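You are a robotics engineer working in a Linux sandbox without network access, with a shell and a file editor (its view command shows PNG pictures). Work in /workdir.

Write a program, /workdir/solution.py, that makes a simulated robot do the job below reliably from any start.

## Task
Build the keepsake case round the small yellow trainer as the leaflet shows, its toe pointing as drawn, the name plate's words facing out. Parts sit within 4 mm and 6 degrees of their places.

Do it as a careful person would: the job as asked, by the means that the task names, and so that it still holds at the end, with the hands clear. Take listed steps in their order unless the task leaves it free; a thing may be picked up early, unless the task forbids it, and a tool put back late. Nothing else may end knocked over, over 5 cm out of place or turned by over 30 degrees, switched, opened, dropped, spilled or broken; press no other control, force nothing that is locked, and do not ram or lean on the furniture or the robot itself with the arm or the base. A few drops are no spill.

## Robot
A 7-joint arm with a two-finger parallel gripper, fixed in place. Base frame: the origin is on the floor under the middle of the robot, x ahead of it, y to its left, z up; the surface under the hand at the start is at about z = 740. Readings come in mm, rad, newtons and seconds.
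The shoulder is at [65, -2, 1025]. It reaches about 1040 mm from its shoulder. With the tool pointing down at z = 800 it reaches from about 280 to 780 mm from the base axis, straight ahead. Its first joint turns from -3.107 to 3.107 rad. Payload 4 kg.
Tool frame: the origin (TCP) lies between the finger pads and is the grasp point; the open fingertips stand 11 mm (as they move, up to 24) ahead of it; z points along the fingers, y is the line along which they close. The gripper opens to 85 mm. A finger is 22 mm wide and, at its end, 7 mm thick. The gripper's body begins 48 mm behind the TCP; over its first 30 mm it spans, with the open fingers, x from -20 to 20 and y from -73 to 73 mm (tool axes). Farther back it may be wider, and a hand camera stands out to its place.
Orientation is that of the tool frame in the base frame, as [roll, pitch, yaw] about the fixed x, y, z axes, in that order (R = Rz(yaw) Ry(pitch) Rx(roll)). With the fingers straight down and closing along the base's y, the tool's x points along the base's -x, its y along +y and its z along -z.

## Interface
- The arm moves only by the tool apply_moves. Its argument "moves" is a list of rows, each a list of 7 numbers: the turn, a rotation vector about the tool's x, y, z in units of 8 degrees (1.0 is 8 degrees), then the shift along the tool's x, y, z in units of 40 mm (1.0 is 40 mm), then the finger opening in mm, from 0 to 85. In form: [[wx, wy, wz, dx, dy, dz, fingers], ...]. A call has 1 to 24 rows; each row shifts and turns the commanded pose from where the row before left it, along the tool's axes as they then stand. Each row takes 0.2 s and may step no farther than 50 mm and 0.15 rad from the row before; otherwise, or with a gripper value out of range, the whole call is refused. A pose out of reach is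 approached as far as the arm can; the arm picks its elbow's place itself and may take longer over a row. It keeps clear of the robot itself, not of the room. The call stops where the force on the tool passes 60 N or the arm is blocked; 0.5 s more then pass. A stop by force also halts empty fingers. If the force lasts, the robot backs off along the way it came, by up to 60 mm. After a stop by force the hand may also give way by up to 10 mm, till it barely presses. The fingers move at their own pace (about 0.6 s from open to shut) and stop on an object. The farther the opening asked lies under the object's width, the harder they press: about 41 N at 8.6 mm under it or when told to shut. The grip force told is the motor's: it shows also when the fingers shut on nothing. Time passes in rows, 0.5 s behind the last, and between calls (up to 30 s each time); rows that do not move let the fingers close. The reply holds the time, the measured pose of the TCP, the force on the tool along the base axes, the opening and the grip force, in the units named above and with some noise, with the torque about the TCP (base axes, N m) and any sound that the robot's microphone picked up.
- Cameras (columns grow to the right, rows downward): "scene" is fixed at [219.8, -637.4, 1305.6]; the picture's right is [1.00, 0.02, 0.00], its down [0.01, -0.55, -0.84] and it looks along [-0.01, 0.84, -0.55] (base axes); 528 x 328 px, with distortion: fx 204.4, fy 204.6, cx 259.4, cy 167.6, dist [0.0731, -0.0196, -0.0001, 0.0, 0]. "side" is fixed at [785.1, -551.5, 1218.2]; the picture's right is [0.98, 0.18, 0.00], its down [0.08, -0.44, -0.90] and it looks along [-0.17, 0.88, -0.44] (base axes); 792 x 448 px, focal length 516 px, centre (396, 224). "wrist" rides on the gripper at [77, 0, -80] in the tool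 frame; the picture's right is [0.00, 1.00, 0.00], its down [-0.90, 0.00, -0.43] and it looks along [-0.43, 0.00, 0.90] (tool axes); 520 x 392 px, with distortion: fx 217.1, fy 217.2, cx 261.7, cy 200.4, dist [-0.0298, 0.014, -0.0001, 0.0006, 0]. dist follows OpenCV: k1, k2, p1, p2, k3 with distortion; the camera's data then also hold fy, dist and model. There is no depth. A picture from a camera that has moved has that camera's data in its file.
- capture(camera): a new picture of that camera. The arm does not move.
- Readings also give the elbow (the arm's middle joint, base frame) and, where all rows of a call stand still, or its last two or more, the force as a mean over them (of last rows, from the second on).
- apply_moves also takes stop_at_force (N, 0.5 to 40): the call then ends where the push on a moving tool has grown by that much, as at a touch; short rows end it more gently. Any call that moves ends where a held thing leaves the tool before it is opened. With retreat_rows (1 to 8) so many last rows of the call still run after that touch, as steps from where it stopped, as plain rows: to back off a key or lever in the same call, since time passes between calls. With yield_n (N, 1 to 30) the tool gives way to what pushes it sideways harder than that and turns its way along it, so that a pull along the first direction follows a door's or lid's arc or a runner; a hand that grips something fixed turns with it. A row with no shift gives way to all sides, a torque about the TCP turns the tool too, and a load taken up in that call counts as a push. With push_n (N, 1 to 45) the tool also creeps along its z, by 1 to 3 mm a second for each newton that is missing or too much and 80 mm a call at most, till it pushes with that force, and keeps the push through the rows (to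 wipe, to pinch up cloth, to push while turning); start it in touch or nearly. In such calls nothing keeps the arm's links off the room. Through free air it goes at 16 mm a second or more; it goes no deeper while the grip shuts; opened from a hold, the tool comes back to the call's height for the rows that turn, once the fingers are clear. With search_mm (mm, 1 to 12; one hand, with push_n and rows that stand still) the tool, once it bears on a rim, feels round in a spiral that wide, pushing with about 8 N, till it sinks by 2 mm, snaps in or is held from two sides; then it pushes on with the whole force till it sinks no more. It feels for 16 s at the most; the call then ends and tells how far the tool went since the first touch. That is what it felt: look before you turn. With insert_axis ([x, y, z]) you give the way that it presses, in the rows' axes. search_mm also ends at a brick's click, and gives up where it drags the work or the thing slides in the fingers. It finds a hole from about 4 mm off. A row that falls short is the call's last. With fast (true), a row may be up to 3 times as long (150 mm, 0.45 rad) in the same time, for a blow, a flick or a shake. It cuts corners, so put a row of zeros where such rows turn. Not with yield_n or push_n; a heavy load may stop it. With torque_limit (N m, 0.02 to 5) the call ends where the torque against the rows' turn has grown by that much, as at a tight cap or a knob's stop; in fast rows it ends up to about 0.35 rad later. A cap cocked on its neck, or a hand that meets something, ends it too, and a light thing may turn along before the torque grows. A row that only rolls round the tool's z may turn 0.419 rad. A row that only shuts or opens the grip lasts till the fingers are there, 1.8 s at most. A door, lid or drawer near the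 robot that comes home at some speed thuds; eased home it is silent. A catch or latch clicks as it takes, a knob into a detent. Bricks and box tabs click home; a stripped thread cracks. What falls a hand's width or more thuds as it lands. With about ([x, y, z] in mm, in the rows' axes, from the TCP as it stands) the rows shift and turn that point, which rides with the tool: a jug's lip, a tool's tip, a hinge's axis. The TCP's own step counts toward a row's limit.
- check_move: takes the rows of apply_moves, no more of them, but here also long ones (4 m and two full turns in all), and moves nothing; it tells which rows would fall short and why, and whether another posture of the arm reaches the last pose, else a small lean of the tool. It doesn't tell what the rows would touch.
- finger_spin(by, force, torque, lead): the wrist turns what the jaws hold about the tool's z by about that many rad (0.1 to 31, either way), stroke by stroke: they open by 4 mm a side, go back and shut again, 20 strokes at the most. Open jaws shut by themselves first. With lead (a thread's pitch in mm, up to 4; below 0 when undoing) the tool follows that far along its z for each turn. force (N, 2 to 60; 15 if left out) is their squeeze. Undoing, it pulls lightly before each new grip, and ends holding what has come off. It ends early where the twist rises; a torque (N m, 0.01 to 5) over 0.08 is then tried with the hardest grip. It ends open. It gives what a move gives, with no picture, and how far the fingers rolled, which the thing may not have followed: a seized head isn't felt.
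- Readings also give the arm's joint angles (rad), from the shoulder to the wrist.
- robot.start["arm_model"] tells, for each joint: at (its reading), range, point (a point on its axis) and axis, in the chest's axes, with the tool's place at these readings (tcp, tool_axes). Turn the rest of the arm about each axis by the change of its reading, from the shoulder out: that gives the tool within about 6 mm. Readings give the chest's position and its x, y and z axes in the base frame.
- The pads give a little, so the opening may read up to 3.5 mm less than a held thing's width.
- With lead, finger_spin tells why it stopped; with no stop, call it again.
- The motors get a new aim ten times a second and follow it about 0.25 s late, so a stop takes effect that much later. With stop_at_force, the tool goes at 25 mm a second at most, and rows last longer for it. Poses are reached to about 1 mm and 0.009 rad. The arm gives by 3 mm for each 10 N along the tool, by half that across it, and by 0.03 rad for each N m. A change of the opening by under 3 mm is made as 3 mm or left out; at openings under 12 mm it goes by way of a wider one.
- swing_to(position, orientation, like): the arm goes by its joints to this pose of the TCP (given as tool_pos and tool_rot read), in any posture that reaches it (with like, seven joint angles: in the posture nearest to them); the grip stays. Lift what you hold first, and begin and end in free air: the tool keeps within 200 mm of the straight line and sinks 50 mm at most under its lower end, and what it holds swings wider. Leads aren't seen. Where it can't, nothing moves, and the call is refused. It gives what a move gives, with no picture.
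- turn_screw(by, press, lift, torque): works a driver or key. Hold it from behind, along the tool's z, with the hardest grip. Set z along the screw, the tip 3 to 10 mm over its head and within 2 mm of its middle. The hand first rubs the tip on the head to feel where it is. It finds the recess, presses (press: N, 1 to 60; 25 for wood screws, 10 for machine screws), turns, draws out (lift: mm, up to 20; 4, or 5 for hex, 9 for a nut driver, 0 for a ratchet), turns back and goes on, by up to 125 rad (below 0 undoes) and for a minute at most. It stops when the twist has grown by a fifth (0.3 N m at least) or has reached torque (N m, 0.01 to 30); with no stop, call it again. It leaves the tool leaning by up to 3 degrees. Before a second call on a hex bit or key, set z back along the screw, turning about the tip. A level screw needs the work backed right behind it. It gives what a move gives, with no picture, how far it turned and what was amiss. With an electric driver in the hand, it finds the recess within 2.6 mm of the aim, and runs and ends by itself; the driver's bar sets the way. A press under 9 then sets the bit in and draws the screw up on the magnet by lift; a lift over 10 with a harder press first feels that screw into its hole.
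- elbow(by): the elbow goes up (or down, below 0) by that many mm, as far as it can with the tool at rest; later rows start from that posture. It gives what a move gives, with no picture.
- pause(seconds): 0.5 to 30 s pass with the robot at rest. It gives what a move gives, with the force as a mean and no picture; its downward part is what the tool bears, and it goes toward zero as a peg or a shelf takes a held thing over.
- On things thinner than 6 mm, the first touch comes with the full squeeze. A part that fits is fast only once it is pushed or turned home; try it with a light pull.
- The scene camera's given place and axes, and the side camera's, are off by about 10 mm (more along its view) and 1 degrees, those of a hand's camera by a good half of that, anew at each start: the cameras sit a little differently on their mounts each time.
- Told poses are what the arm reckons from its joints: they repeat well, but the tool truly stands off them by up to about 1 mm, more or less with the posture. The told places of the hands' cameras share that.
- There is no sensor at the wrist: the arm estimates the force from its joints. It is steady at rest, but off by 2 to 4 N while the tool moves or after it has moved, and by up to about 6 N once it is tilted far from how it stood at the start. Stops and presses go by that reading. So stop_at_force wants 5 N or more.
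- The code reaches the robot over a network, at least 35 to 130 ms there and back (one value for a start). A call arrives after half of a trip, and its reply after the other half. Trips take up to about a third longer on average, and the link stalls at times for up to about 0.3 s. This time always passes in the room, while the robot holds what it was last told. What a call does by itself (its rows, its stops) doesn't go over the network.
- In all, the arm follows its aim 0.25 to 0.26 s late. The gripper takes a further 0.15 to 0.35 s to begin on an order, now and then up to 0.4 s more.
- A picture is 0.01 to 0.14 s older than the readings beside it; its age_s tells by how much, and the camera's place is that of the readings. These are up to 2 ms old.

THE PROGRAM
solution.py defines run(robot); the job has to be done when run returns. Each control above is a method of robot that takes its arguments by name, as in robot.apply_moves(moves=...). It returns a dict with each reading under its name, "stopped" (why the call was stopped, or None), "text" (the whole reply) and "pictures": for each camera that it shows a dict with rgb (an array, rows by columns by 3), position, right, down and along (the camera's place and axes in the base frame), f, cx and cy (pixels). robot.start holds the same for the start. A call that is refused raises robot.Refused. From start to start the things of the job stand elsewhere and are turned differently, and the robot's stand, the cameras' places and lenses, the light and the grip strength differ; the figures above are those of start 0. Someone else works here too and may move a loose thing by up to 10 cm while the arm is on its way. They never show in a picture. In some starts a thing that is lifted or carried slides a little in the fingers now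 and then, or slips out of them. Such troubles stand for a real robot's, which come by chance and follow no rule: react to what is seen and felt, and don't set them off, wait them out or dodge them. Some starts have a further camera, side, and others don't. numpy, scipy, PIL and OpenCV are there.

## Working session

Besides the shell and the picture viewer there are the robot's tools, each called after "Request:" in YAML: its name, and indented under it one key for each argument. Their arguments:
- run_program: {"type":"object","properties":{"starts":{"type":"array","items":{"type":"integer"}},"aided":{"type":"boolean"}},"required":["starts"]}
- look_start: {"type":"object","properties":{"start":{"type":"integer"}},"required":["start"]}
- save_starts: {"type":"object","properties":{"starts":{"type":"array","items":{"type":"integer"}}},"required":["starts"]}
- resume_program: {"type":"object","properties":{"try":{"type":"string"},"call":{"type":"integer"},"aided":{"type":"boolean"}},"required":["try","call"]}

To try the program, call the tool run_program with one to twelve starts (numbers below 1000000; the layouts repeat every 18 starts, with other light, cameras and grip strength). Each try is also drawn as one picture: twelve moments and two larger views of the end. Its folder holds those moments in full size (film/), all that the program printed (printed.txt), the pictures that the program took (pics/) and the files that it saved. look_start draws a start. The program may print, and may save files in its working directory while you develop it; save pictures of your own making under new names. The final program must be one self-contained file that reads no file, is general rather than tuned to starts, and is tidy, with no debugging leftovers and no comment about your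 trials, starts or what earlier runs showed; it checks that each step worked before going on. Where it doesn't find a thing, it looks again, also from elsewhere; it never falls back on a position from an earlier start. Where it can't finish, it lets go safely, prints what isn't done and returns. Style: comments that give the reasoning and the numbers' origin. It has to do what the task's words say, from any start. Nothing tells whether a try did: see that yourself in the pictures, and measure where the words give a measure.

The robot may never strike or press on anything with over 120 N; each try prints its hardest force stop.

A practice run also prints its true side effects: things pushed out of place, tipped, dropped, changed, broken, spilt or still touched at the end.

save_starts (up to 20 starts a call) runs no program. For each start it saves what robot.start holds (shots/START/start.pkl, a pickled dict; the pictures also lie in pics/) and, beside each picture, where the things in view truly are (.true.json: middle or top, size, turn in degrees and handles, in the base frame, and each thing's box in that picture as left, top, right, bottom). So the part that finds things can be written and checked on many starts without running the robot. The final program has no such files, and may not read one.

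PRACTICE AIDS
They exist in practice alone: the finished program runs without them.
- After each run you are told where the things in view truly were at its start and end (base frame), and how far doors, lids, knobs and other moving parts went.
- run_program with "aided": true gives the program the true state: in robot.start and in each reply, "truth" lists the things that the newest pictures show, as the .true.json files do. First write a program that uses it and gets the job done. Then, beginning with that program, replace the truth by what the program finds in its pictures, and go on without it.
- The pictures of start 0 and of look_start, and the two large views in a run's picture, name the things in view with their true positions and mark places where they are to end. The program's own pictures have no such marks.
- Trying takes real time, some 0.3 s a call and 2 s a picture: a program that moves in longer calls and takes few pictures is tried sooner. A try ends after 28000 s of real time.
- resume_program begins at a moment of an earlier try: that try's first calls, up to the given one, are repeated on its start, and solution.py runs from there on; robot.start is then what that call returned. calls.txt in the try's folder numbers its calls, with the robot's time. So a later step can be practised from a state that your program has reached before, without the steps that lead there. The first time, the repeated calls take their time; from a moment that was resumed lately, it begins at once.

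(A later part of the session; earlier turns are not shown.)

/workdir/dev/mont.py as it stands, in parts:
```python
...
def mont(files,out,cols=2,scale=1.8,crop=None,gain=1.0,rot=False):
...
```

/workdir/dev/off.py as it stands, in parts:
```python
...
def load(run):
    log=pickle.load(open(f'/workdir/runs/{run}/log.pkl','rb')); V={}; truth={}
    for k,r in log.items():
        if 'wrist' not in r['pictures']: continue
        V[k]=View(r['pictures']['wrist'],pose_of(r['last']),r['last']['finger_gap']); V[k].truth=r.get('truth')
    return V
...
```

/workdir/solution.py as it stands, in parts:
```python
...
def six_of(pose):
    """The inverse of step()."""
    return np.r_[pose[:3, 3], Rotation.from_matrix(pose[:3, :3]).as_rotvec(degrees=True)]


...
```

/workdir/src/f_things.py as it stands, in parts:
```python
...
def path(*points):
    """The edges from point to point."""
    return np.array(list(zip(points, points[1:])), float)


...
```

View /workdir/start0/pics/000_side.png

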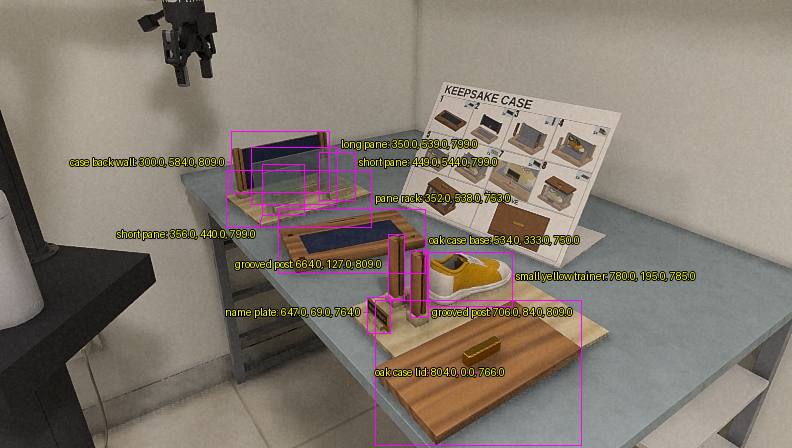

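```bash
cd /workdir && ls runs runs/002_start1 runs/002_start1/pics runs/011_start1 && cat dev/exp_mech.py dev/mont.py dev/motion.py
```

```text
runs:
002_start1
003_start1
004_start1
005_start1
006_start1
007_start1
008_start1
009_start11
009_start13
009_start2
009_start5
009_start8
009_start9
010_start1
011_start1

runs/002_start1:
calls.txt
film
film.png
leaf_all.png
leaf_b0.png
leaf_b1.png
leaf_t0.png
leaf_t1.png
leaf_t2.png
leaf_t3.png
pics
printed.txt
solution.py

runs/002_start1/pics:
000_scene.json
000_scene.png
000_side.json
000_side.png
000_wrist.json
000_wrist.png
003_wrist.json
003_wrist.png
006_wrist.json
006_wrist.png
008_wrist.json
008_wrist.png
010_wrist.json
010_wrist.png
013_wrist.json
013_wrist.png
015_wrist.json
015_wrist.png
017_wrist.json
017_wrist.png

runs/011_start1:
calls.txt
film
film.png
log.pkl
pics
printed.txt
solution.py

import pickle
def run(robot):
    np.set_printoptions(precision=2,suppress=True,linewidth=200)
    a=Arm(robot)
    def rep(tag,goal=None):
        r=a.reading
        print(f"{tag:14s} t={r['clock']:.1f} p",a.pose[:3,3],'err',six_of(inv(a.aim if goal is None else goal)@a.pose),'F',a.force,'gap',a.gap,r['stopped'],r.get('sound',''),'q7 %.2f q3 %.2f'%(r['joint angles'][6],r['joint angles'][2]))
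    log={}
    def snap(n,cam='wrist'):
        r=robot.capture(camera=cam); r['last']=a.reading; log[n]=r
    case=shift(444.55,227.61,760)@turn(z=21.88)
    def up(T,z): return shift(z=z-T[2,3])@T
    def job(name,src,dst,G,opening,shut,lift,entry,force=10):
        P=src@G; Q=dst@G
        a.fingers(opening)
        a.swing(up(a.aim,1000)); a.swing(up(P,1000)); a.swing(shift(z=45)@P); rep(name+' pre'); snap(name+'_pre')
        a.line(P,40,stop_at_force=10); rep('at')
        a.fingers(shut); a.rest_a_moment(); rep('grip'); snap(name+'_grip')
        a.line(shift(z=lift)@P,30); rep('lift')
        a.swing(up(P,1010)); a.swing(up(Q,1010)); a.swing(shift(z=entry+12)@Q); rep('hover')
        a.line(shift(z=entry+4)@Q,20); a.rest_a_moment(); rep('hover2'); snap(name+'_hover')
        print(a.reading['text'])
        for k in range(int((entry+8)/(3 if entry<30 else 12))+1):
            z=max(entry+4-(k+1)*(3 if entry<30 else 12),-3)
            s=a.line(shift(z=z)@Q,20,stop_at_force=force); rep('down %d'%z,Q)
            if s: print(a.reading['text']); break
        a.rest_a_moment(); rep('rest',Q); snap(name+'_in')
        a.fingers(opening); rep('open',Q)
        a.line(shift(z=50)@a.aim,40); rep('up'); snap(name+'_out')
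        pickle.dump(log,open('log.pkl','wb'))
    rack=shift(280.7,400.6,0)@turn(z=48.8)
    job('wall',shift(228,447,867)@turn(z=48.8),case@shift(0,50,102),shift(z=-12)@pointing_down(0),30,0,30,13)
    job('post1',shift(543,-5,867)@turn(z=-37),case@shift(-113,-50,102),shift(z=-10)@pointing_down(0),40,0,30,13)
    job('post2',shift(591,-41,867)@turn(z=-37),case@shift(113,-50,102)@turn(z=90),shift(z=-10)@pointing_down(0),40,0,30,13)
    shoe=shift(646,81,749)@turn(z=53)
    job('shoe',shoe,case@shift(0,0,1.5),shift(-77,0,68)@pointing_down(-90),24,0,30,15)
    job('short1',shift(286,303,849)@turn(z=48.8)@shift(y=-1.7),case@shift(-113,0,100)@turn(z=90),shift(z=-12)@pointing_down(0),20,0,30,102)
    job('short2',shift(378,408,849)@turn(z=48.8)@shift(y=-1.7),case@shift(113,0,100)@turn(z=90),shift(z=-12)@pointing_down(0),20,0,30,102)
    job('long',shift(279,402,849)@turn(z=48.8)@shift(y=-1.7),case@shift(0,-50,100),shift(z=-12)@pointing_down(0),20,0,30,102)
    job('plate',shift(535,-65,779)@turn(z=-37),case@shift(0,-76.25,22),shift(z=5)@pointing_down(-90,10),76,45,20,10)
    job('lid',shift(805,-52,785)@turn(z=11),case@shift(0,0,128),shift(z=6)@pointing_down(0,-20),40,0,30,12)
    snap('end','side'); pickle.dump(log,open('log.pkl','wb'))
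import cv2,numpy as np,sys
def mont(files,out,cols=2,scale=1.8,crop=None,gain=1.0,rot=False):
    ims=[]
    for f in files:
        im=cv2.imread(f) if isinstance(f,str) else f
        if crop: im=im[crop[1]:crop[3],crop[0]:crop[2]]
        if rot: im=im[::-1,::-1]
        im=cv2.convertScaleAbs(cv2.resize(im,None,fx=scale,fy=scale,interpolation=cv2.INTER_CUBIC),alpha=gain)
        if isinstance(f,str): cv2.putText(im,f.split('/')[-1],(5,15),0,0.5,(0,255,255),1)
        ims.append(im)
    H=max(i.shape[0] for i in ims);W=max(i.shape[1] for i in ims)
    ims=[cv2.copyMakeBorder(i,0,H-i.shape[0],0,W-i.shape[1],0) for i in ims]
    while len(ims)%cols: ims.append(ims[0]*0)
    cv2.imwrite(out,np.vstack([np.hstack(ims[i:i+cols]) for i in range(0,len(ims),cols)]))
import numpy as np, cv2, pickle
from scipy.spatial.transform import Rotation as Rot

def rot_of(r): return Rot.from_euler('xyz', r['tool_rot']).as_matrix()
def rv(w): return Rot.from_rotvec(w).as_matrix()
def down(yaw, lean=0.0):
    a=np.radians(yaw)
    x=np.array([np.cos(a),np.sin(a),0]); z=np.array([0,0,-1.]); y=np.cross(z,x)
    return np.column_stack([x,y,z])@rv([0,-np.radians(lean),0])
class Kin:
    def __init__(s,start):
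        m=start['arm_model']; C=np.array(start['chest axes']).T; o=np.array(start['chest position'])
        s.q0=np.array(m['at']); s.lim=np.array(m['range'])
        s.pt=np.array(m['point'])@C.T+o; s.ax=np.array(m['axis'])@C.T; s.ax/=np.linalg.norm(s.ax,axis=1)[:,None]
        s.tcp=C@np.array(m['tcp'])+o; s.R0=rot_of(start)
    def fk(s,q):
        R=np.eye(3); t=np.zeros(3); P=[];A=[]
        for i in range(7):
            p=R@s.pt[i]+t; a=R@s.ax[i]; P.append(p);A.append(a)
            Q=cv2.Rodrigues(a*(q[i]-s.q0[i]))[0]; R=Q@R; t=Q@(t-p)+p
        p=R@s.tcp+t; A=np.array(A);P=np.array(P)
        return p,R@s.R0,np.vstack([np.cross(A,p-P).T/300,A.T])
    def ik(s,p,R,q3=0.0):
        az=np.arctan2(p[1],p[0]-60); h=np.arctan2(R[0,1],-R[1,1])
        q=np.array([az,0.7,q3,1.3,0,1.15,(h-az+np.pi)%(2*np.pi)-np.pi])
        free=[0,1,3,4,5,6]
        for _ in range(60):
            pp,RR,J=s.fk(q); e=np.r_[(p-pp)/300,cv2.Rodrigues(R@RR.T)[0].ravel()]
            J=J[:,free]; d=J.T@np.linalg.solve(J@J.T+1e-3*np.eye(6),e)
            q[free]+=d*min(1,0.4/max(abs(d).max(),1e-9))
            if abs(e).max()<1e-4: break
        q[6]=(q[6]+np.pi)%(2*np.pi)-np.pi
        return q,abs(e).max()
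class Arm:
    def __init__(s,robot):
        s.r=robot; s.last=robot.start; s.grip=85; s.kin=Kin(robot.start) if 'arm_model' in robot.start else None
    @property
    def p(s): return np.array(s.last['tool_pos'],float)
    @property
    def R(s): return rot_of(s.last)
    def rows(s,p,R,p0=None,R0=None,step=40,turn=0.14):
        p0=s.p if p0 is None else p0; R0=s.R if R0 is None else R0
        w=Rot.from_matrix(R0.T@R).as_rotvec(); d=np.array(p)-p0
        n=int(max(1,np.ceil(np.linalg.norm(d)/step),np.ceil(np.linalg.norm(w)/turn)))
        out=[]
        for i in range(n):
            Ri=R0@Rot.from_rotvec(w*i/n).as_matrix()
            out.append([*(np.degrees(w/n)/8),*(Ri.T@d/n/40),s.grip])
        return [[float(v) for v in r] for r in out]
    def rep(s,tag,p,R):
        print(tag,'t=%.1f'%s.last['clock'],'err',np.round(s.p-p,1),np.degrees(Rot.from_matrix(s.R@R.T).as_rotvec()).round(2),s.last['stopped'],np.round(s.last['joint angles'],2),s.last['wrist_force'])
    def go(s,p,R,step=40,**k):
        rows=s.rows(p,R,step=step)
        for i in range(0,len(rows),24):
            s.last=s.r.apply_moves(moves=rows[i:i+24],**k)
        s.rep('go',p,R)
        return s.last
    def swing(s,p,R):
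        p=np.array(p,float)
        for q3 in (0,0.3,-0.3,0.6,-0.6):
            q,e=s.kin.ik(p,R,q3)
            if e<1e-3 and abs(q[6])<2.95: break
        s.last=s.r.swing_to(position=[float(v) for v in p],orientation=[float(v) for v in Rot.from_matrix(R).as_euler('xyz')],like=[float(v) for v in q])
        s.rep('swing %s'%np.round(q,2),p,R)
```

View /workdir/runs/002_start1/leaf_all.png

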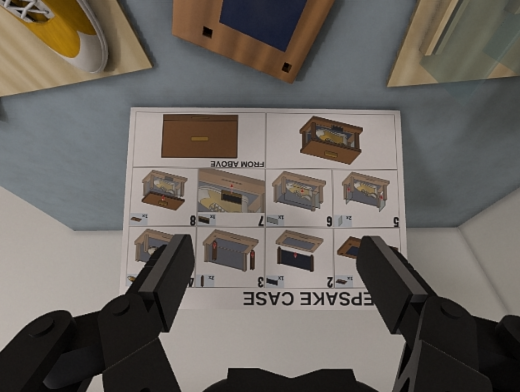

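```bash
cd /workdir && cat runs/011_start1/printed.txt | cut -c1-220 | head -150; cat runs/011_start1/calls.txt | head -30
```

```text
wall pre       t=12.9 p [228.1 446.8 899.7] err [-0.08  0.21  0.3   0.09 -0.11 -0.13] F [ 0.5 -1.3  1.1] gap 29.6 None  q7 -0.36 q3 -0.02
at             t=15.4 p [228.5 446.6 854.9] err [ 0.03  0.64  0.1   0.09 -0.11 -0.13] F [ 0.3 -1.7  1.3] gap 29.6 None  q7 -0.36 q3 -0.02
grip           t=18.0 p [228.5 446.6 855.1] err [ 0.03  0.64 -0.1  -0.02  0.   -0.13] F [-1.1 -1.5  2.4] gap 3.9 None  q7 -0.36 q3 -0.02
lift           t=19.8 p [228.3 446.5 885.6] err [-0.18  0.56 -0.6   0.09 -0.   -0.13] F [ 0.6 -0.8 -0.9] gap 3.9 None  q7 -0.36 q3 -0.02
hover          t=25.8 p [425.8 274.  874.4] err [-0.11 -0.04  0.6  -0.09 -0.11 -0.12] F [-0.2 -1.6 -1.7] gap 3.9 None  q7 -0.26 q3 0.00
hover2         t=28.0 p [426.  274.1 867.1] err [ 0.11 -0.05 -0.1  -0.09 -0.17 -0.12] F [-1.2 -1.5 -0.2] gap 3.9 None  q7 -0.26 q3 0.00
clock: 28.0
tool_pos: [426.0, 274.1, 867.1]
tool_rot: [3.14, 0.003, 0.384]
wrist_force: [-1.2, -1.5, -0.2]
mean force: [-1.11, -1.43, -0.19]
ft_torque: [0.28, -0.33, 0.02]
finger_gap: 3.9
finger_force: 39.2
joint angles: [0.642, 0.553, 0.002, 1.733, 0.0, 0.859, -0.257]
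elbow: [240.0, 128.1, 1383.1]
chest position: [0.1, 0.0, 1024.9]
chest axes: [[1.0, 0.0, 0.0], [0.0, 1.0, 0.0], [0.0, 0.0, 1.0]]
down 14        t=28.9 p [425.9 274.3 863.7] err [  0.09  -0.28 -13.7   -0.09  -0.17  -0.12] F [-1.5 -0.3  0.7] gap 3.9 None  q7 -0.26 q3 0.00
down 11        t=29.8 p [425.8 274.5 861.8] err [  0.07  -0.5  -11.8    0.09  -0.11  -0.12] F [-2.2  0.4  3.1] gap 3.9 None  q7 -0.25 q3 0.00
down 8         t=30.6 p [425.3 274.3 858. ] err [-0.46 -0.5  -8.    0.21 -0.29 -0.12] F [-1.9  0.1 -0.2] gap 3.9 None  q7 -0.25 q3 -0.00
down 5         t=31.4 p [425.9 274.4 855.4] err [ 0.13 -0.37 -5.4   0.09 -0.23 -0.12] F [-2.6 -0.3  0.1] gap 3.9 None  q7 -0.26 q3 -0.00
down 2         t=32.2 p [425.7 274.6 852.3] err [ 0.02 -0.63 -2.3   0.02 -0.17 -0.12] F [-1.8 -1.1  1. ] gap 3.9 None  q7 -0.26 q3 0.00
down -1        t=33.0 p [425.5 274.8 849.9] err [-0.09 -0.89  0.1   0.02 -0.17 -0.12] F [-0.7 -0.9  2.3] gap 3.9 None  q7 -0.26 q3 0.00
down -3        t=33.9 p [425.5 274.7 849.9] err [-0.13 -0.8   0.1   0.09 -0.17 -0.12] F [-1.2 -0.6  6.2] gap 3.9 None  q7 -0.26 q3 0.00
down -3        t=34.7 p [425.5 274.7 849.9] err [-0.13 -0.8   0.1   0.09 -0.17 -0.12] F [-1.4 -0.6  6.3] gap 3.9 None  q7 -0.26 q3 0.00
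rest           t=35.8 p [425.5 274.7 849.9] err [-0.13 -0.8   0.1   0.09 -0.17 -0.12] F [-1.1 -0.6  6.4] gap 3.9 None  q7 -0.26 q3 0.00
open           t=37.8 p [425.4 274.8 849.8] err [-0.18 -0.93  0.2   0.02 -0.17 -0.12] F [-0.6 -1.4  0.3] gap 30.0 None  q7 -0.26 q3 0.00
up             t=39.8 p [425.7 273.7 896.9] err [-0.32  0.21  0.1   0.02 -0.06 -0.12] F [ 0.1 -1.   0. ] gap 30.0 None  q7 -0.26 q3 -0.00
post1 pre      t=47.0 p [543.   -4.9 901.3] err [-0.06 -0.08  0.7  -0.21 -0.11  0.01] F [ 0.  -1.1  0.1] gap 40.2 None  q7 -0.63 q3 0.01
at             t=49.5 p [543.4  -5.  857. ] err [ 0.32 -0.24  0.   -0.21 -0.11  0.01] F [-0.3 -1.5 -0.5] gap 40.2 None  q7 -0.63 q3 0.01
grip           t=52.1 p [543.4  -5.  856.9] err [ 0.32 -0.24  0.1  -0.09 -0.    0.01] F [-0.2 -1.7 -0.4] gap 17.9 None  q7 -0.63 q3 0.01
lift           t=54.0 p [542.3  -4.7 886.5] err [-0.74  0.18  0.5  -0.21 -0.    0.01] F [ 0.4 -1.   0.2] gap 17.9 None  q7 -0.63 q3 0.01
hover          t=60.4 p [358.2 138.7 876.5] err [-0.26  0.33  0.5  -0.02 -0.11 -0.01] F [ 0.3 -1.4  0.1] gap 17.9 None  q7 -0.07 q3 -0.03
hover2         t=62.5 p [358.5 138.8 869.5] err [ 0.05  0.34 -0.5  -0.02 -0.11 -0.01] F [-0.3 -0.5 -0.4] gap 17.9 None  q7 -0.07 q3 -0.03
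clock: 62.5
tool_pos: [358.5, 138.8, 869.5]
tool_rot: [-3.142, 0.002, 0.382]
wrist_force: [-0.3, -0.5, -0.4]
mean force: [-0.2, -0.5, -0.45]
ft_torque: [0.19, -0.21, -0.09]
finger_gap: 17.9
finger_force: 42.8
joint angles: [0.407, 0.321, -0.03, 2.143, 0.016, 0.677, -0.066]
elbow: [183.9, 47.8, 1423.8]
chest position: [0.1, 0.0, 1024.9]
chest axes: [[1.0, 0.0, 0.0], [0.0, 1.0, 0.0], [0.0, 0.0, 1.0]]
down 14        t=63.6 p [357.6 139.  865.6] err [ -0.71  -0.18 -13.6   -0.02  -0.11  -0.01] F [-1.   0.2  0.8] gap 17.9 None  q7 -0.07 q3 -0.03
down 11        t=64.5 p [358.5 139.2 863.6] err [  0.2   -0.03 -11.6   -0.02  -0.     0.11] F [-0.5 -0.7  1.8] gap 17.9 None  q7 -0.07 q3 -0.03
down 8         t=65.3 p [358.4 139.4 860.2] err [ 0.18 -0.25 -8.2   0.09  0.06  0.05] F [ 0.5  0.5 -0.8] gap 17.9 None  q7 -0.07 q3 -0.03
down 5         t=66.1 p [358.5 139.4 856.8] err [ 0.28 -0.21 -4.8   0.02 -0.   -0.06] F [-0.2  0.7 -0.6] gap 17.9 None  q7 -0.07 q3 -0.03
down 2         t=67.0 p [358.8 139.7 854.6] err [ 0.67 -0.38 -2.6   0.02  0.    0.05] F [-0.5  1.8 -0.1] gap 17.9 None  q7 -0.07 q3 -0.03
down -1        t=67.8 p [358.7 139.6 852.2] err [ 0.54 -0.32 -0.2  -0.03 -0.11  0.05] F [-0.4 -0.7  2.2] gap 17.9 None  q7 -0.07 q3 -0.03
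down -3        t=68.6 p [358.8 139.4 852.2] err [ 0.55 -0.1  -0.2   0.09 -0.   -0.01] F [-1.3  0.   7.9] gap 17.9 None  q7 -0.07 q3 -0.03
down -3        t=69.4 p [358.8 139.4 852.2] err [ 0.55 -0.1  -0.2   0.09 -0.   -0.01] F [-1.5  0.2  7.9] gap 17.9 None  q7 -0.07 q3 -0.03
rest           t=70.5 p [358.8 139.4 852.2] err [ 0.55 -0.1  -0.2   0.09 -0.   -0.01] F [-1.4  0.   7.7] gap 17.9 None  q7 -0.07 q3 -0.03
open           t=72.3 p [358.7 139.5 852.2] err [ 0.5  -0.23 -0.2  -0.03 -0.    0.05] F [-0.9 -1.3  0.2] gap 40.2 None  q7 -0.07 q3 -0.03
up             t=74.3 p [358.6 139.1 899.4] err [ 0.26  0.1  -0.4   0.03  0.11  0.05] F [ 1.  -0.8 -0.2] gap 40.2 None  q7 -0.07 q3 -0.04
post2 pre      t=81.4 p [590.9 -40.8 901.4] err [-0.2  -0.1   0.6  -0.21  0.   -0.1 ] F [ 0.6 -0.9  0.9] gap 40.2 None  q7 -0.56 q3 0.01
at             t=84.0 p [591.  -40.9 856.9] err [-0.06 -0.08  0.1  -0.21  0.   -0.1 ] F [ 0.6 -1.3  0.9] gap 40.2 None  q7 -0.56 q3 0.01
grip           t=86.5 p [591.  -40.8 857. ] err [-0.12 -0.16  0.   -0.09  0.   -0.1 ] F [ 0.6 -1.3  1. ] gap 17.9 None  q7 -0.56 q3 0.01
lift           t=88.2 p [590.5 -41.  887.1] err [-0.4   0.3  -0.1  -0.21  0.   -0.1 ] F [-0.7 -2.   0.5] gap 17.9 None  q7 -0.56 q3 0.01
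hover          t=98.7 p [568.3 223.6 877.2] err [ 0.16  0.34 -0.2  -0.09 -0.23  0.21] F [ 0.5 -1.4 -1. ] gap 17.9 None  q7 1.50 q3 -0.05
hover2         t=100.8 p [568.1 223.3 869. ] err [-0.04  0.04  0.    0.03 -0.34  0.21] F [ 0.6 -0.7 -1. ] gap 17.9 None  q7 1.51 q3 -0.04
clock: 100.8
tool_pos: [568.1, 223.3, 869.0]
tool_rot: [-3.141, 0.006, 1.949]
wrist_force: [0.6, -0.7, -1.0]
mean force: [0.51, -0.75, -1.01]
ft_torque: [0.24, -0.08, 0.01]
finger_gap: 17.9
finger_force: 42.9
joint angles: [0.394, 0.738, -0.037, 1.36, 0.033, 1.044, 1.511]
elbow: [322.9, 104.1, 1335.9]
chest position: [0.1, 0.0, 1024.9]
chest axes: [[1.0, 0.0, 0.0], [0.0, 1.0, 0.0], [0.0, 0.0, 1.0]]
down 14        t=101.9 p [568.  223.7 865.3] err [  0.37   0.1  -13.3    0.03  -0.34   0.21] F [-1.4 -1.1 -0.3] gap 17.9 None  q7 1.51 q3 -0.04
down 11        t=102.7 p [568.3 223.8 865. ] err [  0.35   0.42 -13.    -0.09  -0.34   0.21] F [-1.  -1.2  2.9] gap 17.9 None  q7 1.51 q3 -0.04
down 8         t=103.5 p [568.5 224.  865. ] err [  0.46   0.68 -13.     0.03  -0.34   0.21] F [-2.5 -2.1  8.5] gap 17.9 None  q7 1.51 q3 -0.04
down 5         t=104.3 p [568.3 223.9 865. ] err [  0.44   0.45 -13.    -0.09  -0.34   0.21] F [-3.  -1.9 13.4] gap 17.9 None  q7 1.51 q3 -0.04
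down 2         t=105.2 p [568.5 224.1 864.9] err [  0.55   0.71 -12.9   -0.09  -0.34   0.21] F [-4.2 -2.  18.4] gap 17.9 None  q7 1.51 q3 -0.04
down -1        t=106.0 p [568.7 223.9 865. ] err [  0.29   0.82 -13.    -0.21  -0.4    0.21] F [-5.4 -2.4 23.1] gap 17.9 None  q7 1.51 q3 -0.04
down -3        t=106.8 p [568.9 224.  865. ] err [  0.31   1.05 -13.    -0.21  -0.4    0.21] F [-5.8 -2.9 26.2] gap 17.9 None  q7 1.51 q3 -0.04
down -3        t=107.7 p [569.1 224.1 865. ] err [  0.33   1.27 -13.    -0.21  -0.4    0.21] F [-5.9 -2.8 26.2] gap 17.9 None  q7 1.51 q3 -0.04
rest           t=108.8 p [569.4 224.3 864.9] err [  0.4    1.62 -12.9   -0.21  -0.4    0.21] F [-5.9 -2.8 25.9] gap 17.9 None  q7 1.51 q3 -0.04
open           t=110.8 p [569.4 224.1 864.9] err [  0.22   1.55 -12.9   -0.21  -0.4    0.21] F [-0.8  0.2  1.7] gap 40.2 None  q7 1.51 q3 -0.04
up             t=112.8 p [567.8 223.3 899.2] err [ 0.07 -0.23 -0.2   0.09 -0.06  0.21] F [-1.4 -1.   0.6] gap 40.2 None  q7 1.51 q3 -0.05
shoe pre       t=124.7 p [599.4  19.6 861.3] err [-0.26  0.08  0.7  -0.02 -0.11  0.01] F [-0.4  0.1  0.3] gap 24.2 None  q7 -0.66 q3 0.03
at             t=127.3 p [599.4  19.5 816.9] err [-0.2   0.16  0.1  -0.02 -0.11  0.01] F [ 0.  -0.6  0. ] gap 24.2 None  q7 -0.67 q3 0.01
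grip           t=129.7 p [599.5  19.7 816.6] err [-0.25 -0.06  0.4  -0.09 -0.    0.01] F [-0.4  0.2 -0.4] gap 7.0 None  q7 -0.67 q3 0.01
lift           t=131.4 p [599.9  19.4 847.4] err [ 0.25 -0.06 -0.4   0.03  0.    0.01] F [-0.3 -1.5 -0.3] gap 7.0 None  q7 -0.67 q3 0.01
hover          t=139.7 p [373.2 199.2 856. ] err [-0.23 -0.2   0.5  -0.03 -0.11  0.18] F [-0.3 -2.1 -0.3] gap 7.0 None  q7 -1.76 q3 -0.01
hover2         t=141.8 p [372.8 198.9 848.9] err [-0.1   0.28 -0.4  -0.03 -0.11  0.18] F [-0.9 -1.2  0. ] gap 7.0 None  q7 -1.76 q3 -0.01
clock: 141.8
tool_pos: [372.8, 198.9, 848.9]
tool_rot: [3.141, 0.002, -1.192]
wrist_force: [-0.9, -1.2, 0.0]
mean force: [-0.81, -1.11, 0.08]
ft_torque: [0.34, -0.22, -0.07]
finger_gap: 7.0
finger_force: 42.4
joint angles: [0.555, 0.436, -0.01, 2.044, 0.005, 0.661, -1.759]
elbow: [214.1, 88.8, 1406.1]
chest position: [0.1, 0.0, 1024.9]
chest axes: [[1.0, 0.0, 0.0], [0.0, 1.0, 0.0], [0.0, 0.0, 1.0]]
down 16        t=142.9 p [372.8 198.9 845.3] err [ -0.1    0.28 -15.8   -0.03  -0.11   0.18] F [-0.2 -0.6 -1.1] gap 7.0 None  q7 -1.76 q3 -0.01
down 13        t=143.7 p [372.5 198.8 842.9] err [ -0.12   0.6  -13.4   -0.03  -0.11   0.18] F [-1.   0.  -0.5] gap 7.0 None  q7 -1.76 q3 -0.01
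down 10        t=144.5 p [372.9 198.8 839.5] err [  0.03   0.23 -10.    -0.03  -0.11   0.18] F [-0.5 -1.5  0. ] gap 7.0 None  q7 -1.76 q3 -0.01
down 7         t=145.4 p [372.8 198.8 836.4] err [-0.    0.32 -6.9  -0.03 -0.11  0.18] F [ 0.8 -0.8 -1.5] gap 7.0 None  q7 -1.76 q3 -0.01
down 4         t=146.2 p [373.1 199.  833.9] err [-0.08 -0.03 -4.4  -0.03 -0.11  0.18] F [ 1.  -1.9 -0.2] gap 7.0 None  q7 -1.76 q3 -0.01
down 1         t=147.0 p [372.8 199.  830.4] err [-0.19  0.24 -0.9  -0.03 -0.11  0.18] F [-0.9 -0.6 -0.4] gap 7.0 None  q7 -1.76 q3 -0.01
down -2        t=147.8 p [373.3 199.2 828.3] err [-0.19 -0.3   1.2  -0.03 -0.11  0.18] F [-0.1 -1.8  0.4] gap 7.0 None  q7 -1.76 q3 -0.01
down -3        t=148.7 p [373.3 199.1 828.3] err [-0.1  -0.26  1.2  -0.03 -0.23  0.18] F [-0.4 -2.2  3.1] gap 7.0 None  q7 -1.76 q3 -0.01
rest           t=149.8 p [373.3 199.2 828.3] err [-0.19 -0.3   1.2  -0.03 -0.23  0.18] F [-0.4 -2.1  3. ] gap 7.0 None  q7 -1.76 q3 -0.01
open           t=151.1 p [373.1 199.2 826. ] err [-0.26 -0.11  3.5  -0.03 -0.23  0.18] F [-1.1 -1.6  0.1] gap 24.6 None  q7 -1.76 q3 -0.01
up             t=153.1 p [373.1 198.7 876.6] err [ 0.2   0.08 -0.1   0.09 -0.23  0.18] F [-0.2 -0.1 -1.2] gap 24.6 None  q7 -1.75 q3 -0.00
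short1 pre     t=164.0 p [287.  302.2 881.7] err [ 0.06 -0.42  0.3  -0.09 -0.    0.21] F [-2.1 -0.5  0.1] gap 20.3 None  q7 -0.09 q3 -0.02
at             t=166.6 p [287.  302.  836.7] err [-0.09 -0.29  0.3  -0.09 -0.11  0.27] F [-0.2 -2.4  0.6] gap 20.3 None  q7 -0.10 q3 -0.02
grip           t=169.2 p [287.  302.1 836.9] err [-0.02 -0.35  0.1  -0.09  0.   -0.19] F [-0.4 -2.1  0.5] gap 2.7 None  q7 -0.09 q3 -0.02
lift           t=171.1 p [287.1 302.  867.3] err [-0.03 -0.21 -0.3  -0.09 -0.11 -0.19] F [ 0.3 -2.1  0.1] gap 2.7 None  q7 -0.09 q3 -0.03
hover          t=179.5 p [339.7 185.6 961.9] err [ 0.09  0.05  0.1  -0.21 -0.    0.21] F [-0.4 -0.4 -0.5] gap 2.7 None  q7 1.36 q3 0.00
hover2         t=181.6 p [340.  185.7 953.9] err [ 0.07  0.36  0.1  -0.21 -0.11  0.21] F [-0.2 -2.7 -0.5] gap 2.7 None  q7 1.36 q3 0.00
clock: 181.6
tool_pos: [340.0, 185.7, 953.9]
tool_rot: [3.138, 0.002, 1.949]
wrist_force: [-0.2, -2.7, -0.5]
mean force: [-0.29, -2.82, -0.35]
ft_torque: [0.58, -0.17, -0.01]
finger_gap: 2.7
finger_force: 37.6
joint angles: [0.585, 0.176, 0.002, 1.986, 0.002, 0.974, 1.365]
elbow: [124.9, 35.9, 1438.9]
chest position: [0.1, 0.0, 1024.9]
chest axes: [[1.0, 0.0, 0.0], [0.0, 1.0, 0.0], [0.0, 0.0, 1.0]]
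down 94        t=183.0 p [339.7 185.4 942. ] err [ -0.1   -0.03 -94.    -0.21  -0.11   0.21] F [ 0.9 -0.5  0.4] gap 2.7 None  q7 1.36 q3 0.00
down 82        t=184.2 p [339.5 185.4 930.1] err [ -0.02  -0.21 -82.1   -0.21  -0.11   0.21] F [-0.1 -1.6 -0.1] gap 2.7 None  q7 1.36 q3 -0.00
down 70        t=185.4 p [339.7 185.4 918.4] err [ -0.1   -0.03 -70.4   -0.21  -0.11   0.21] F [-0.1 -0.9  0.2] gap 2.7 None  q7 1.36 q3 -0.00
down 58        t=186.7 p [340.1 185.6 906.1] err [ -0.06   0.42 -58.1   -0.21  -0.11   0.21] F [ 0.4  1.2 -0.7] gap 2.7 None  q7 1.36 q3 -0.01
down 46        t=187.9 p [339.6 185.4 893.9] err [ -0.06  -0.12 -45.9   -0.21  -0.11   0.21] F [ 0.3 -0.1  0.5] gap 2.7 None  q7 1.36 q3 -0.01
down 34        t=189.1 p [340.1 185.6 882.2] err [ -0.06   0.42 -34.2   -0.21  -0.11   0.21] F [ 0.7 -0.5  0.6] gap 2.7 None  q7 1.36 q3 -0.01
down 22        t=190.3 p [339.5 185.5 869.9] err [  0.07  -0.18 -21.9   -0.21  -0.11   0.21] F [ 1.3  0.1 -0.4] gap 2.7 None  q7 1.36 q3 -0.01
down 10        t=191.6 p [339.8 185.7 857.6] err [ 0.15  0.18 -9.6  -0.21 -0.11  0.21] F [-0.2 -0.6 -0.8] gap 2.7 None  q7 1.36 q3 -0.01
down -2        t=192.8 p [339.8 185.6 847.7] err [ 0.05  0.14  0.3  -0.21 -0.11  0.21] F [ 0.  -2.   5.3] gap 2.7 None  q7 1.35 q3 -0.01
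down -3        t=193.7 p [340.2 185.7 847.7] err [-0.    0.55  0.3  -0.21 -0.11 -0.02] F [-1.1 -1.4 11.3] gap 2.7 None  q7 1.36 q3 -0.01
rest           t=194.8 p [340.3 185.7 847.7] err [-0.04  0.64  0.3  -0.21  0.   -0.02] F [-1.4 -0.7  8.1] gap 2.7 None  q7 1.36 q3 -0.01
open           t=196.5 p [339.9 185.5 847.6] err [-0.08  0.2   0.4  -0.09 -0.    0.21] F [-0.3  0.1 -0.6] gap 19.9 None  q7 1.36 q3 -0.01
up             t=198.6 p [339.2 185.3 894.6] err [-0.   -0.53  0.4  -0.21 -0.    0.21] F [ 0.2 -1.   0.8] gap 19.9 None  q7 1.35 q3 -0.02
short2 pre     t=208.1 p [379.  406.9 881.5] err [-0.17 -0.22  0.5   0.09 -0.11 -0.02] F [-0.3 -0.2 -0.1] gap 19.9 None  q7 -0.06 q3 -0.02
at             t=210.6 p [379.2 406.5 836.6] err [-0.34  0.19  0.4   0.09 -0.17 -0.02] F [-0.4 -0.6  0.4] gap 19.9 None  q7 -0.06 q3 -0.02
grip           t=213.0 p [379.2 406.5 836.9] err [-0.34  0.19  0.1   0.09 -0.11 -0.02] F [-0.2 -0.6  0.7] gap 2.7 None  q7 -0.06 q3 -0.02
1 1.2 s apply_moves
2 2.6 s swing_to
3 11.2 s swing_to
4 12.9 s swing_to
5 13.0 s capture
6 15.4 s apply_moves
7 16.9 s apply_moves
8 18.0 s pause
9 18.2 s capture
10 19.8 s apply_moves
11 21.7 s swing_to
12 23.9 s swing_to
13 25.8 s swing_to
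14 26.9 s apply_moves
15 28.0 s pause
16 28.1 s capture
17 28.9 s apply_moves
18 29.8 s apply_moves
19 30.6 s apply_moves
20 31.4 s apply_moves
21 32.2 s apply_moves
22 33.0 s apply_moves
23 33.9 s apply_moves
24 34.7 s apply_moves
25 35.8 s pause
26 35.9 s capture
27 37.8 s apply_moves
28 39.8 s apply_moves
29 39.9 s capture
30 41.1 s apply_moves
```

```bash
cd /workdir && python3 -c "
import sys; sys.path.insert(0,'dev')
from mont import mont
import cv2
fs=['runs/002_start1/leaf_%s.png'%k for k in ('t0','t1','t2','t3','b0','b1')]
for f in fs: print(cv2.imread(f).shape)
mont(fs,'pics/m.png',cols=2,scale=1.5,rot=True,gain=1.2)
"
```

```text
(392, 520, 3)
(392, 520, 3)
(392, 520, 3)
(392, 520, 3)
(392, 520, 3)
(392, 520, 3)
```

View /workdir/pics/m.png

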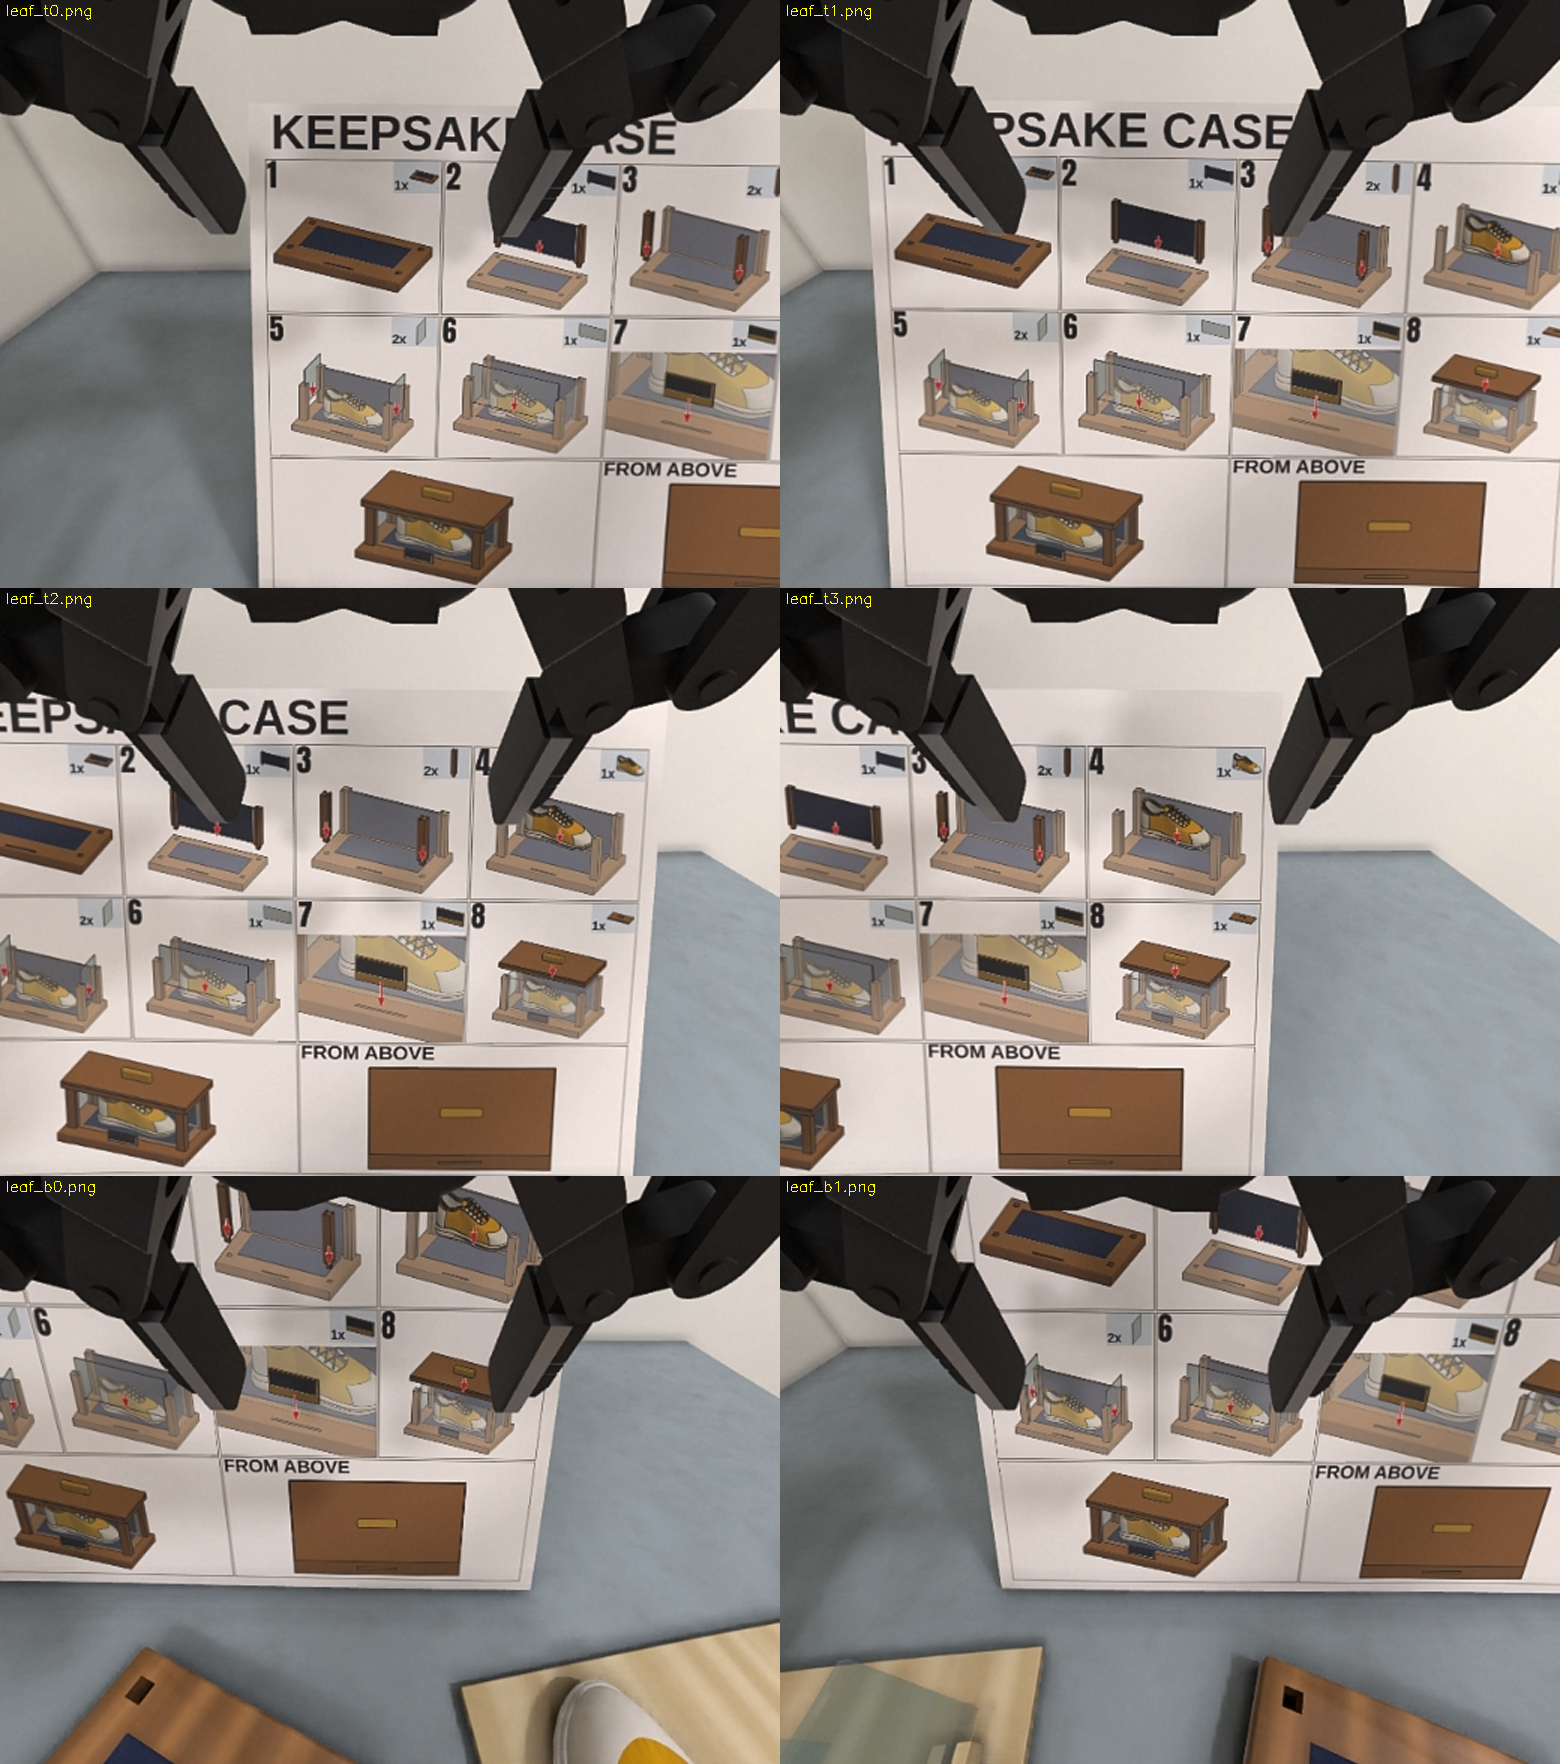

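```bash
cd /workdir && tail -45 runs/009_start2/solution.py; grep -n "shoe_" -B3 -A3 runs/008_start1/solution.py | tail -30; python3 - <<'E'
exec(open('dev/off.py').read())
V=load('008_start1')
for k in V:
    if k.startswith('shoe_') or k=='shoe0':
        print(k, six_of(V[k].tool), [t for t in V[k].truth if 'trainer' in t['name']])
mont([V[k].rgb[...,::-1] for k in ('shoe_open','shoe_grip','shoe_up')]+[load('011_start1')['shoe_hover'].rgb[...,::-1]],'pics/m.png',cols=2,scale=1.6,gain=1.2)
E
```

```text
        s.rep('go',p,R)
        return s.last
    def swing(s,p,R):
        p=np.array(p,float)
        for q3 in (0,0.3,-0.3,0.6,-0.6):
            q,e=s.kin.ik(p,R,q3)
            if e<1e-3 and abs(q[6])<2.95: break
        s.last=s.r.swing_to(position=[float(v) for v in p],orientation=[float(v) for v in Rot.from_matrix(R).as_euler('xyz')],like=[float(v) for v in q])
        s.rep('swing %s'%np.round(q,2),p,R)
def run(robot):
    a=Arm(robot); a.rep=lambda *k:None
    log={}; T={}
    def note(r):
        for t in r['truth']:
            T.setdefault(t['name'],[])
            if not any(np.linalg.norm(np.subtract(t['centre'],u['centre']))<20 for u in T[t['name']]): T[t['name']].append(t)
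    def shot(name):
        r=robot.capture(camera='wrist'); r['last']=a.last; log[name]=r; note(r)
    def at(p,h,lean=0):
        p=np.array(p,float)
        if a.p[2]<950 and np.linalg.norm(p[:2]-a.p[:2])>30: a.go([*a.p[:2],980],a.R)
        try:
            a.swing([*p[:2],max(p[2],960)],down(h,lean))
        except robot.Refused as e:
            print('refused',p,h,lean,e); return
        if p[2]<960: a.go(p,down(h,lean))
        a.last=robot.apply_moves(moves=[[0,0,0,0,0,0,85]])
    def fr(t):
        y=np.radians(t['yaw']); return np.array(t['centre']),np.array([np.cos(y),np.sin(y),0]),np.array([-np.sin(y),np.cos(y),0]),np.array([0,0,1.])
    note(robot.start)
    for az in (70,45,20,-5):
        r=np.radians(az); at([400*np.cos(r),400*np.sin(r),1130],az,-35); shot(f'survey{az}')
    b=T['oak case base'][-1]; c,ex,ey,ez=fr(b); az=np.degrees(np.arctan2(c[1],c[0]-60))
    for i,(z,h) in enumerate(((1020,-135),(910,-135),(910,-45),(910,45),(910,135),(1020,45))):
        at([c[0],c[1],z],az+h); shot(f'cal{i}')
    w=T['case back wall'][-1]; c,ex,ey,ez=fr(w); hw=w['yaw']
    for i,(u,v,z,h) in enumerate([(0,-70,200,0),(0,-60,150,90),(0,-100,130,-90),(0,0,110,0),(0,-70,110,0),(-70,-140,110,0)]):
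        at(c+ex*u+ey*v+ez*z,hw+h); shot(f'rack{i}')
    n=T['name plate'][-1]; c,ex,ey,ez=fr(n); hp=n['yaw']
    for i,(u,v,z,h) in enumerate([(30,100,280,90),(0,53,150,45),(0,0,150,-90),(0,183,170,0)]):
        at(c+ex*u+ey*v+ez*z,hp+h); shot(f'board{i}')
    l=T['oak case lid'][-1]; c,ex,ey,ez=fr(l); az=np.arctan2(c[1],c[0]-60)
    at(c-100*np.array([np.cos(az),np.sin(az),0])+ez*200,np.degrees(az),-45); shot('lid0')
    pickle.dump(log,open('log.pkl','wb'))
    print({k:len(v) for k,v in T.items() if len(v)!=1})
90-    for i,(u,v,z,h) in enumerate([(0,0,170,90),(0,-77,170,90),(-77,0,170,0),(0,0,170,0),(40,0,140,0),(0,30,140,90),(0,-30,150,-90),(-40,-10,150,-90),(0,77,150,-90),(30,0,140,-45),(30,0,140,45),(-30,0,160,135)]):
91-        at(c+ex*u+ey*v+ez*z,53+h); shot(f'shoe{i}')
92-    R=down(53+90); g=c-ex*77+ez*68
93:    at(g+ez*60,53+90); a.grip=30; a.go(g+ez*60,R); a.go(g,R,step=5,stop_at_force=8); print(a.last['text'][:200]); shot('shoe_open'); shot('shoe_open_s','side')
94-    a.grip=0; a.last=robot.apply_moves(moves=[[0,0,0,0,0,0,0]]); print(a.last['text'][:200])
95:    r=shot('shoe_grip'); print([t for t in r['truth'] if 'trainer' in t['name']])
96:    a.go(g+ez*100,R,step=8); r=shot('shoe_up'); print(a.last['text'][:200]); print([t for t in r['truth'] if 'trainer' in t['name']]); shot('shoe_up_s','side')
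97-    a.go(g+ez*1,R,step=8); a.grip=30; a.last=robot.apply_moves(moves=[[0,0,0,0,0,0,30]]); a.go(g+ez*100,R,step=8)
98-    pickle.dump(log,open('log.pkl','wb'))
shoe0 [ 646.2    81.1   919.9   -57.   -170.69   -0.36] [{'name': 'small yellow trainer', 'centre': [646.0, 81.0, 785.0], 'size': [168.0, 63.0, 73.0], 'yaw': 53.0, 'tilt': 0, 'foot_top_z': [749.0, 822.0]}]
shoe_open [ 599.1    19.    817.7   -57.37 -170.38   -0.08] [{'name': 'small yellow trainer', 'centre': [646.0, 81.0, 785.0], 'size': [168.0, 63.0, 73.0], 'yaw': 53.0, 'tilt': 0, 'foot_top_z': [749.0, 822.0]}]
shoe_grip [ 599.     19.    817.3   -57.36 -170.36    0.02] [{'name': 'small yellow trainer', 'centre': [647.0, 80.0, 794.0], 'size': [168.0, 63.0, 73.0], 'yaw': 52.0, 'tilt': 7, 'foot_top_z': [748.0, 841.0]}]
shoe_up [599.8   20.2  917.6   57.19 170.4   -0.19] [{'name': 'small yellow trainer', 'centre': [648.0, 81.0, 895.0], 'size': [168.0, 63.0, 73.0], 'yaw': 52.0, 'tilt': 7, 'foot_top_z': [848.0, 942.0]}]
```

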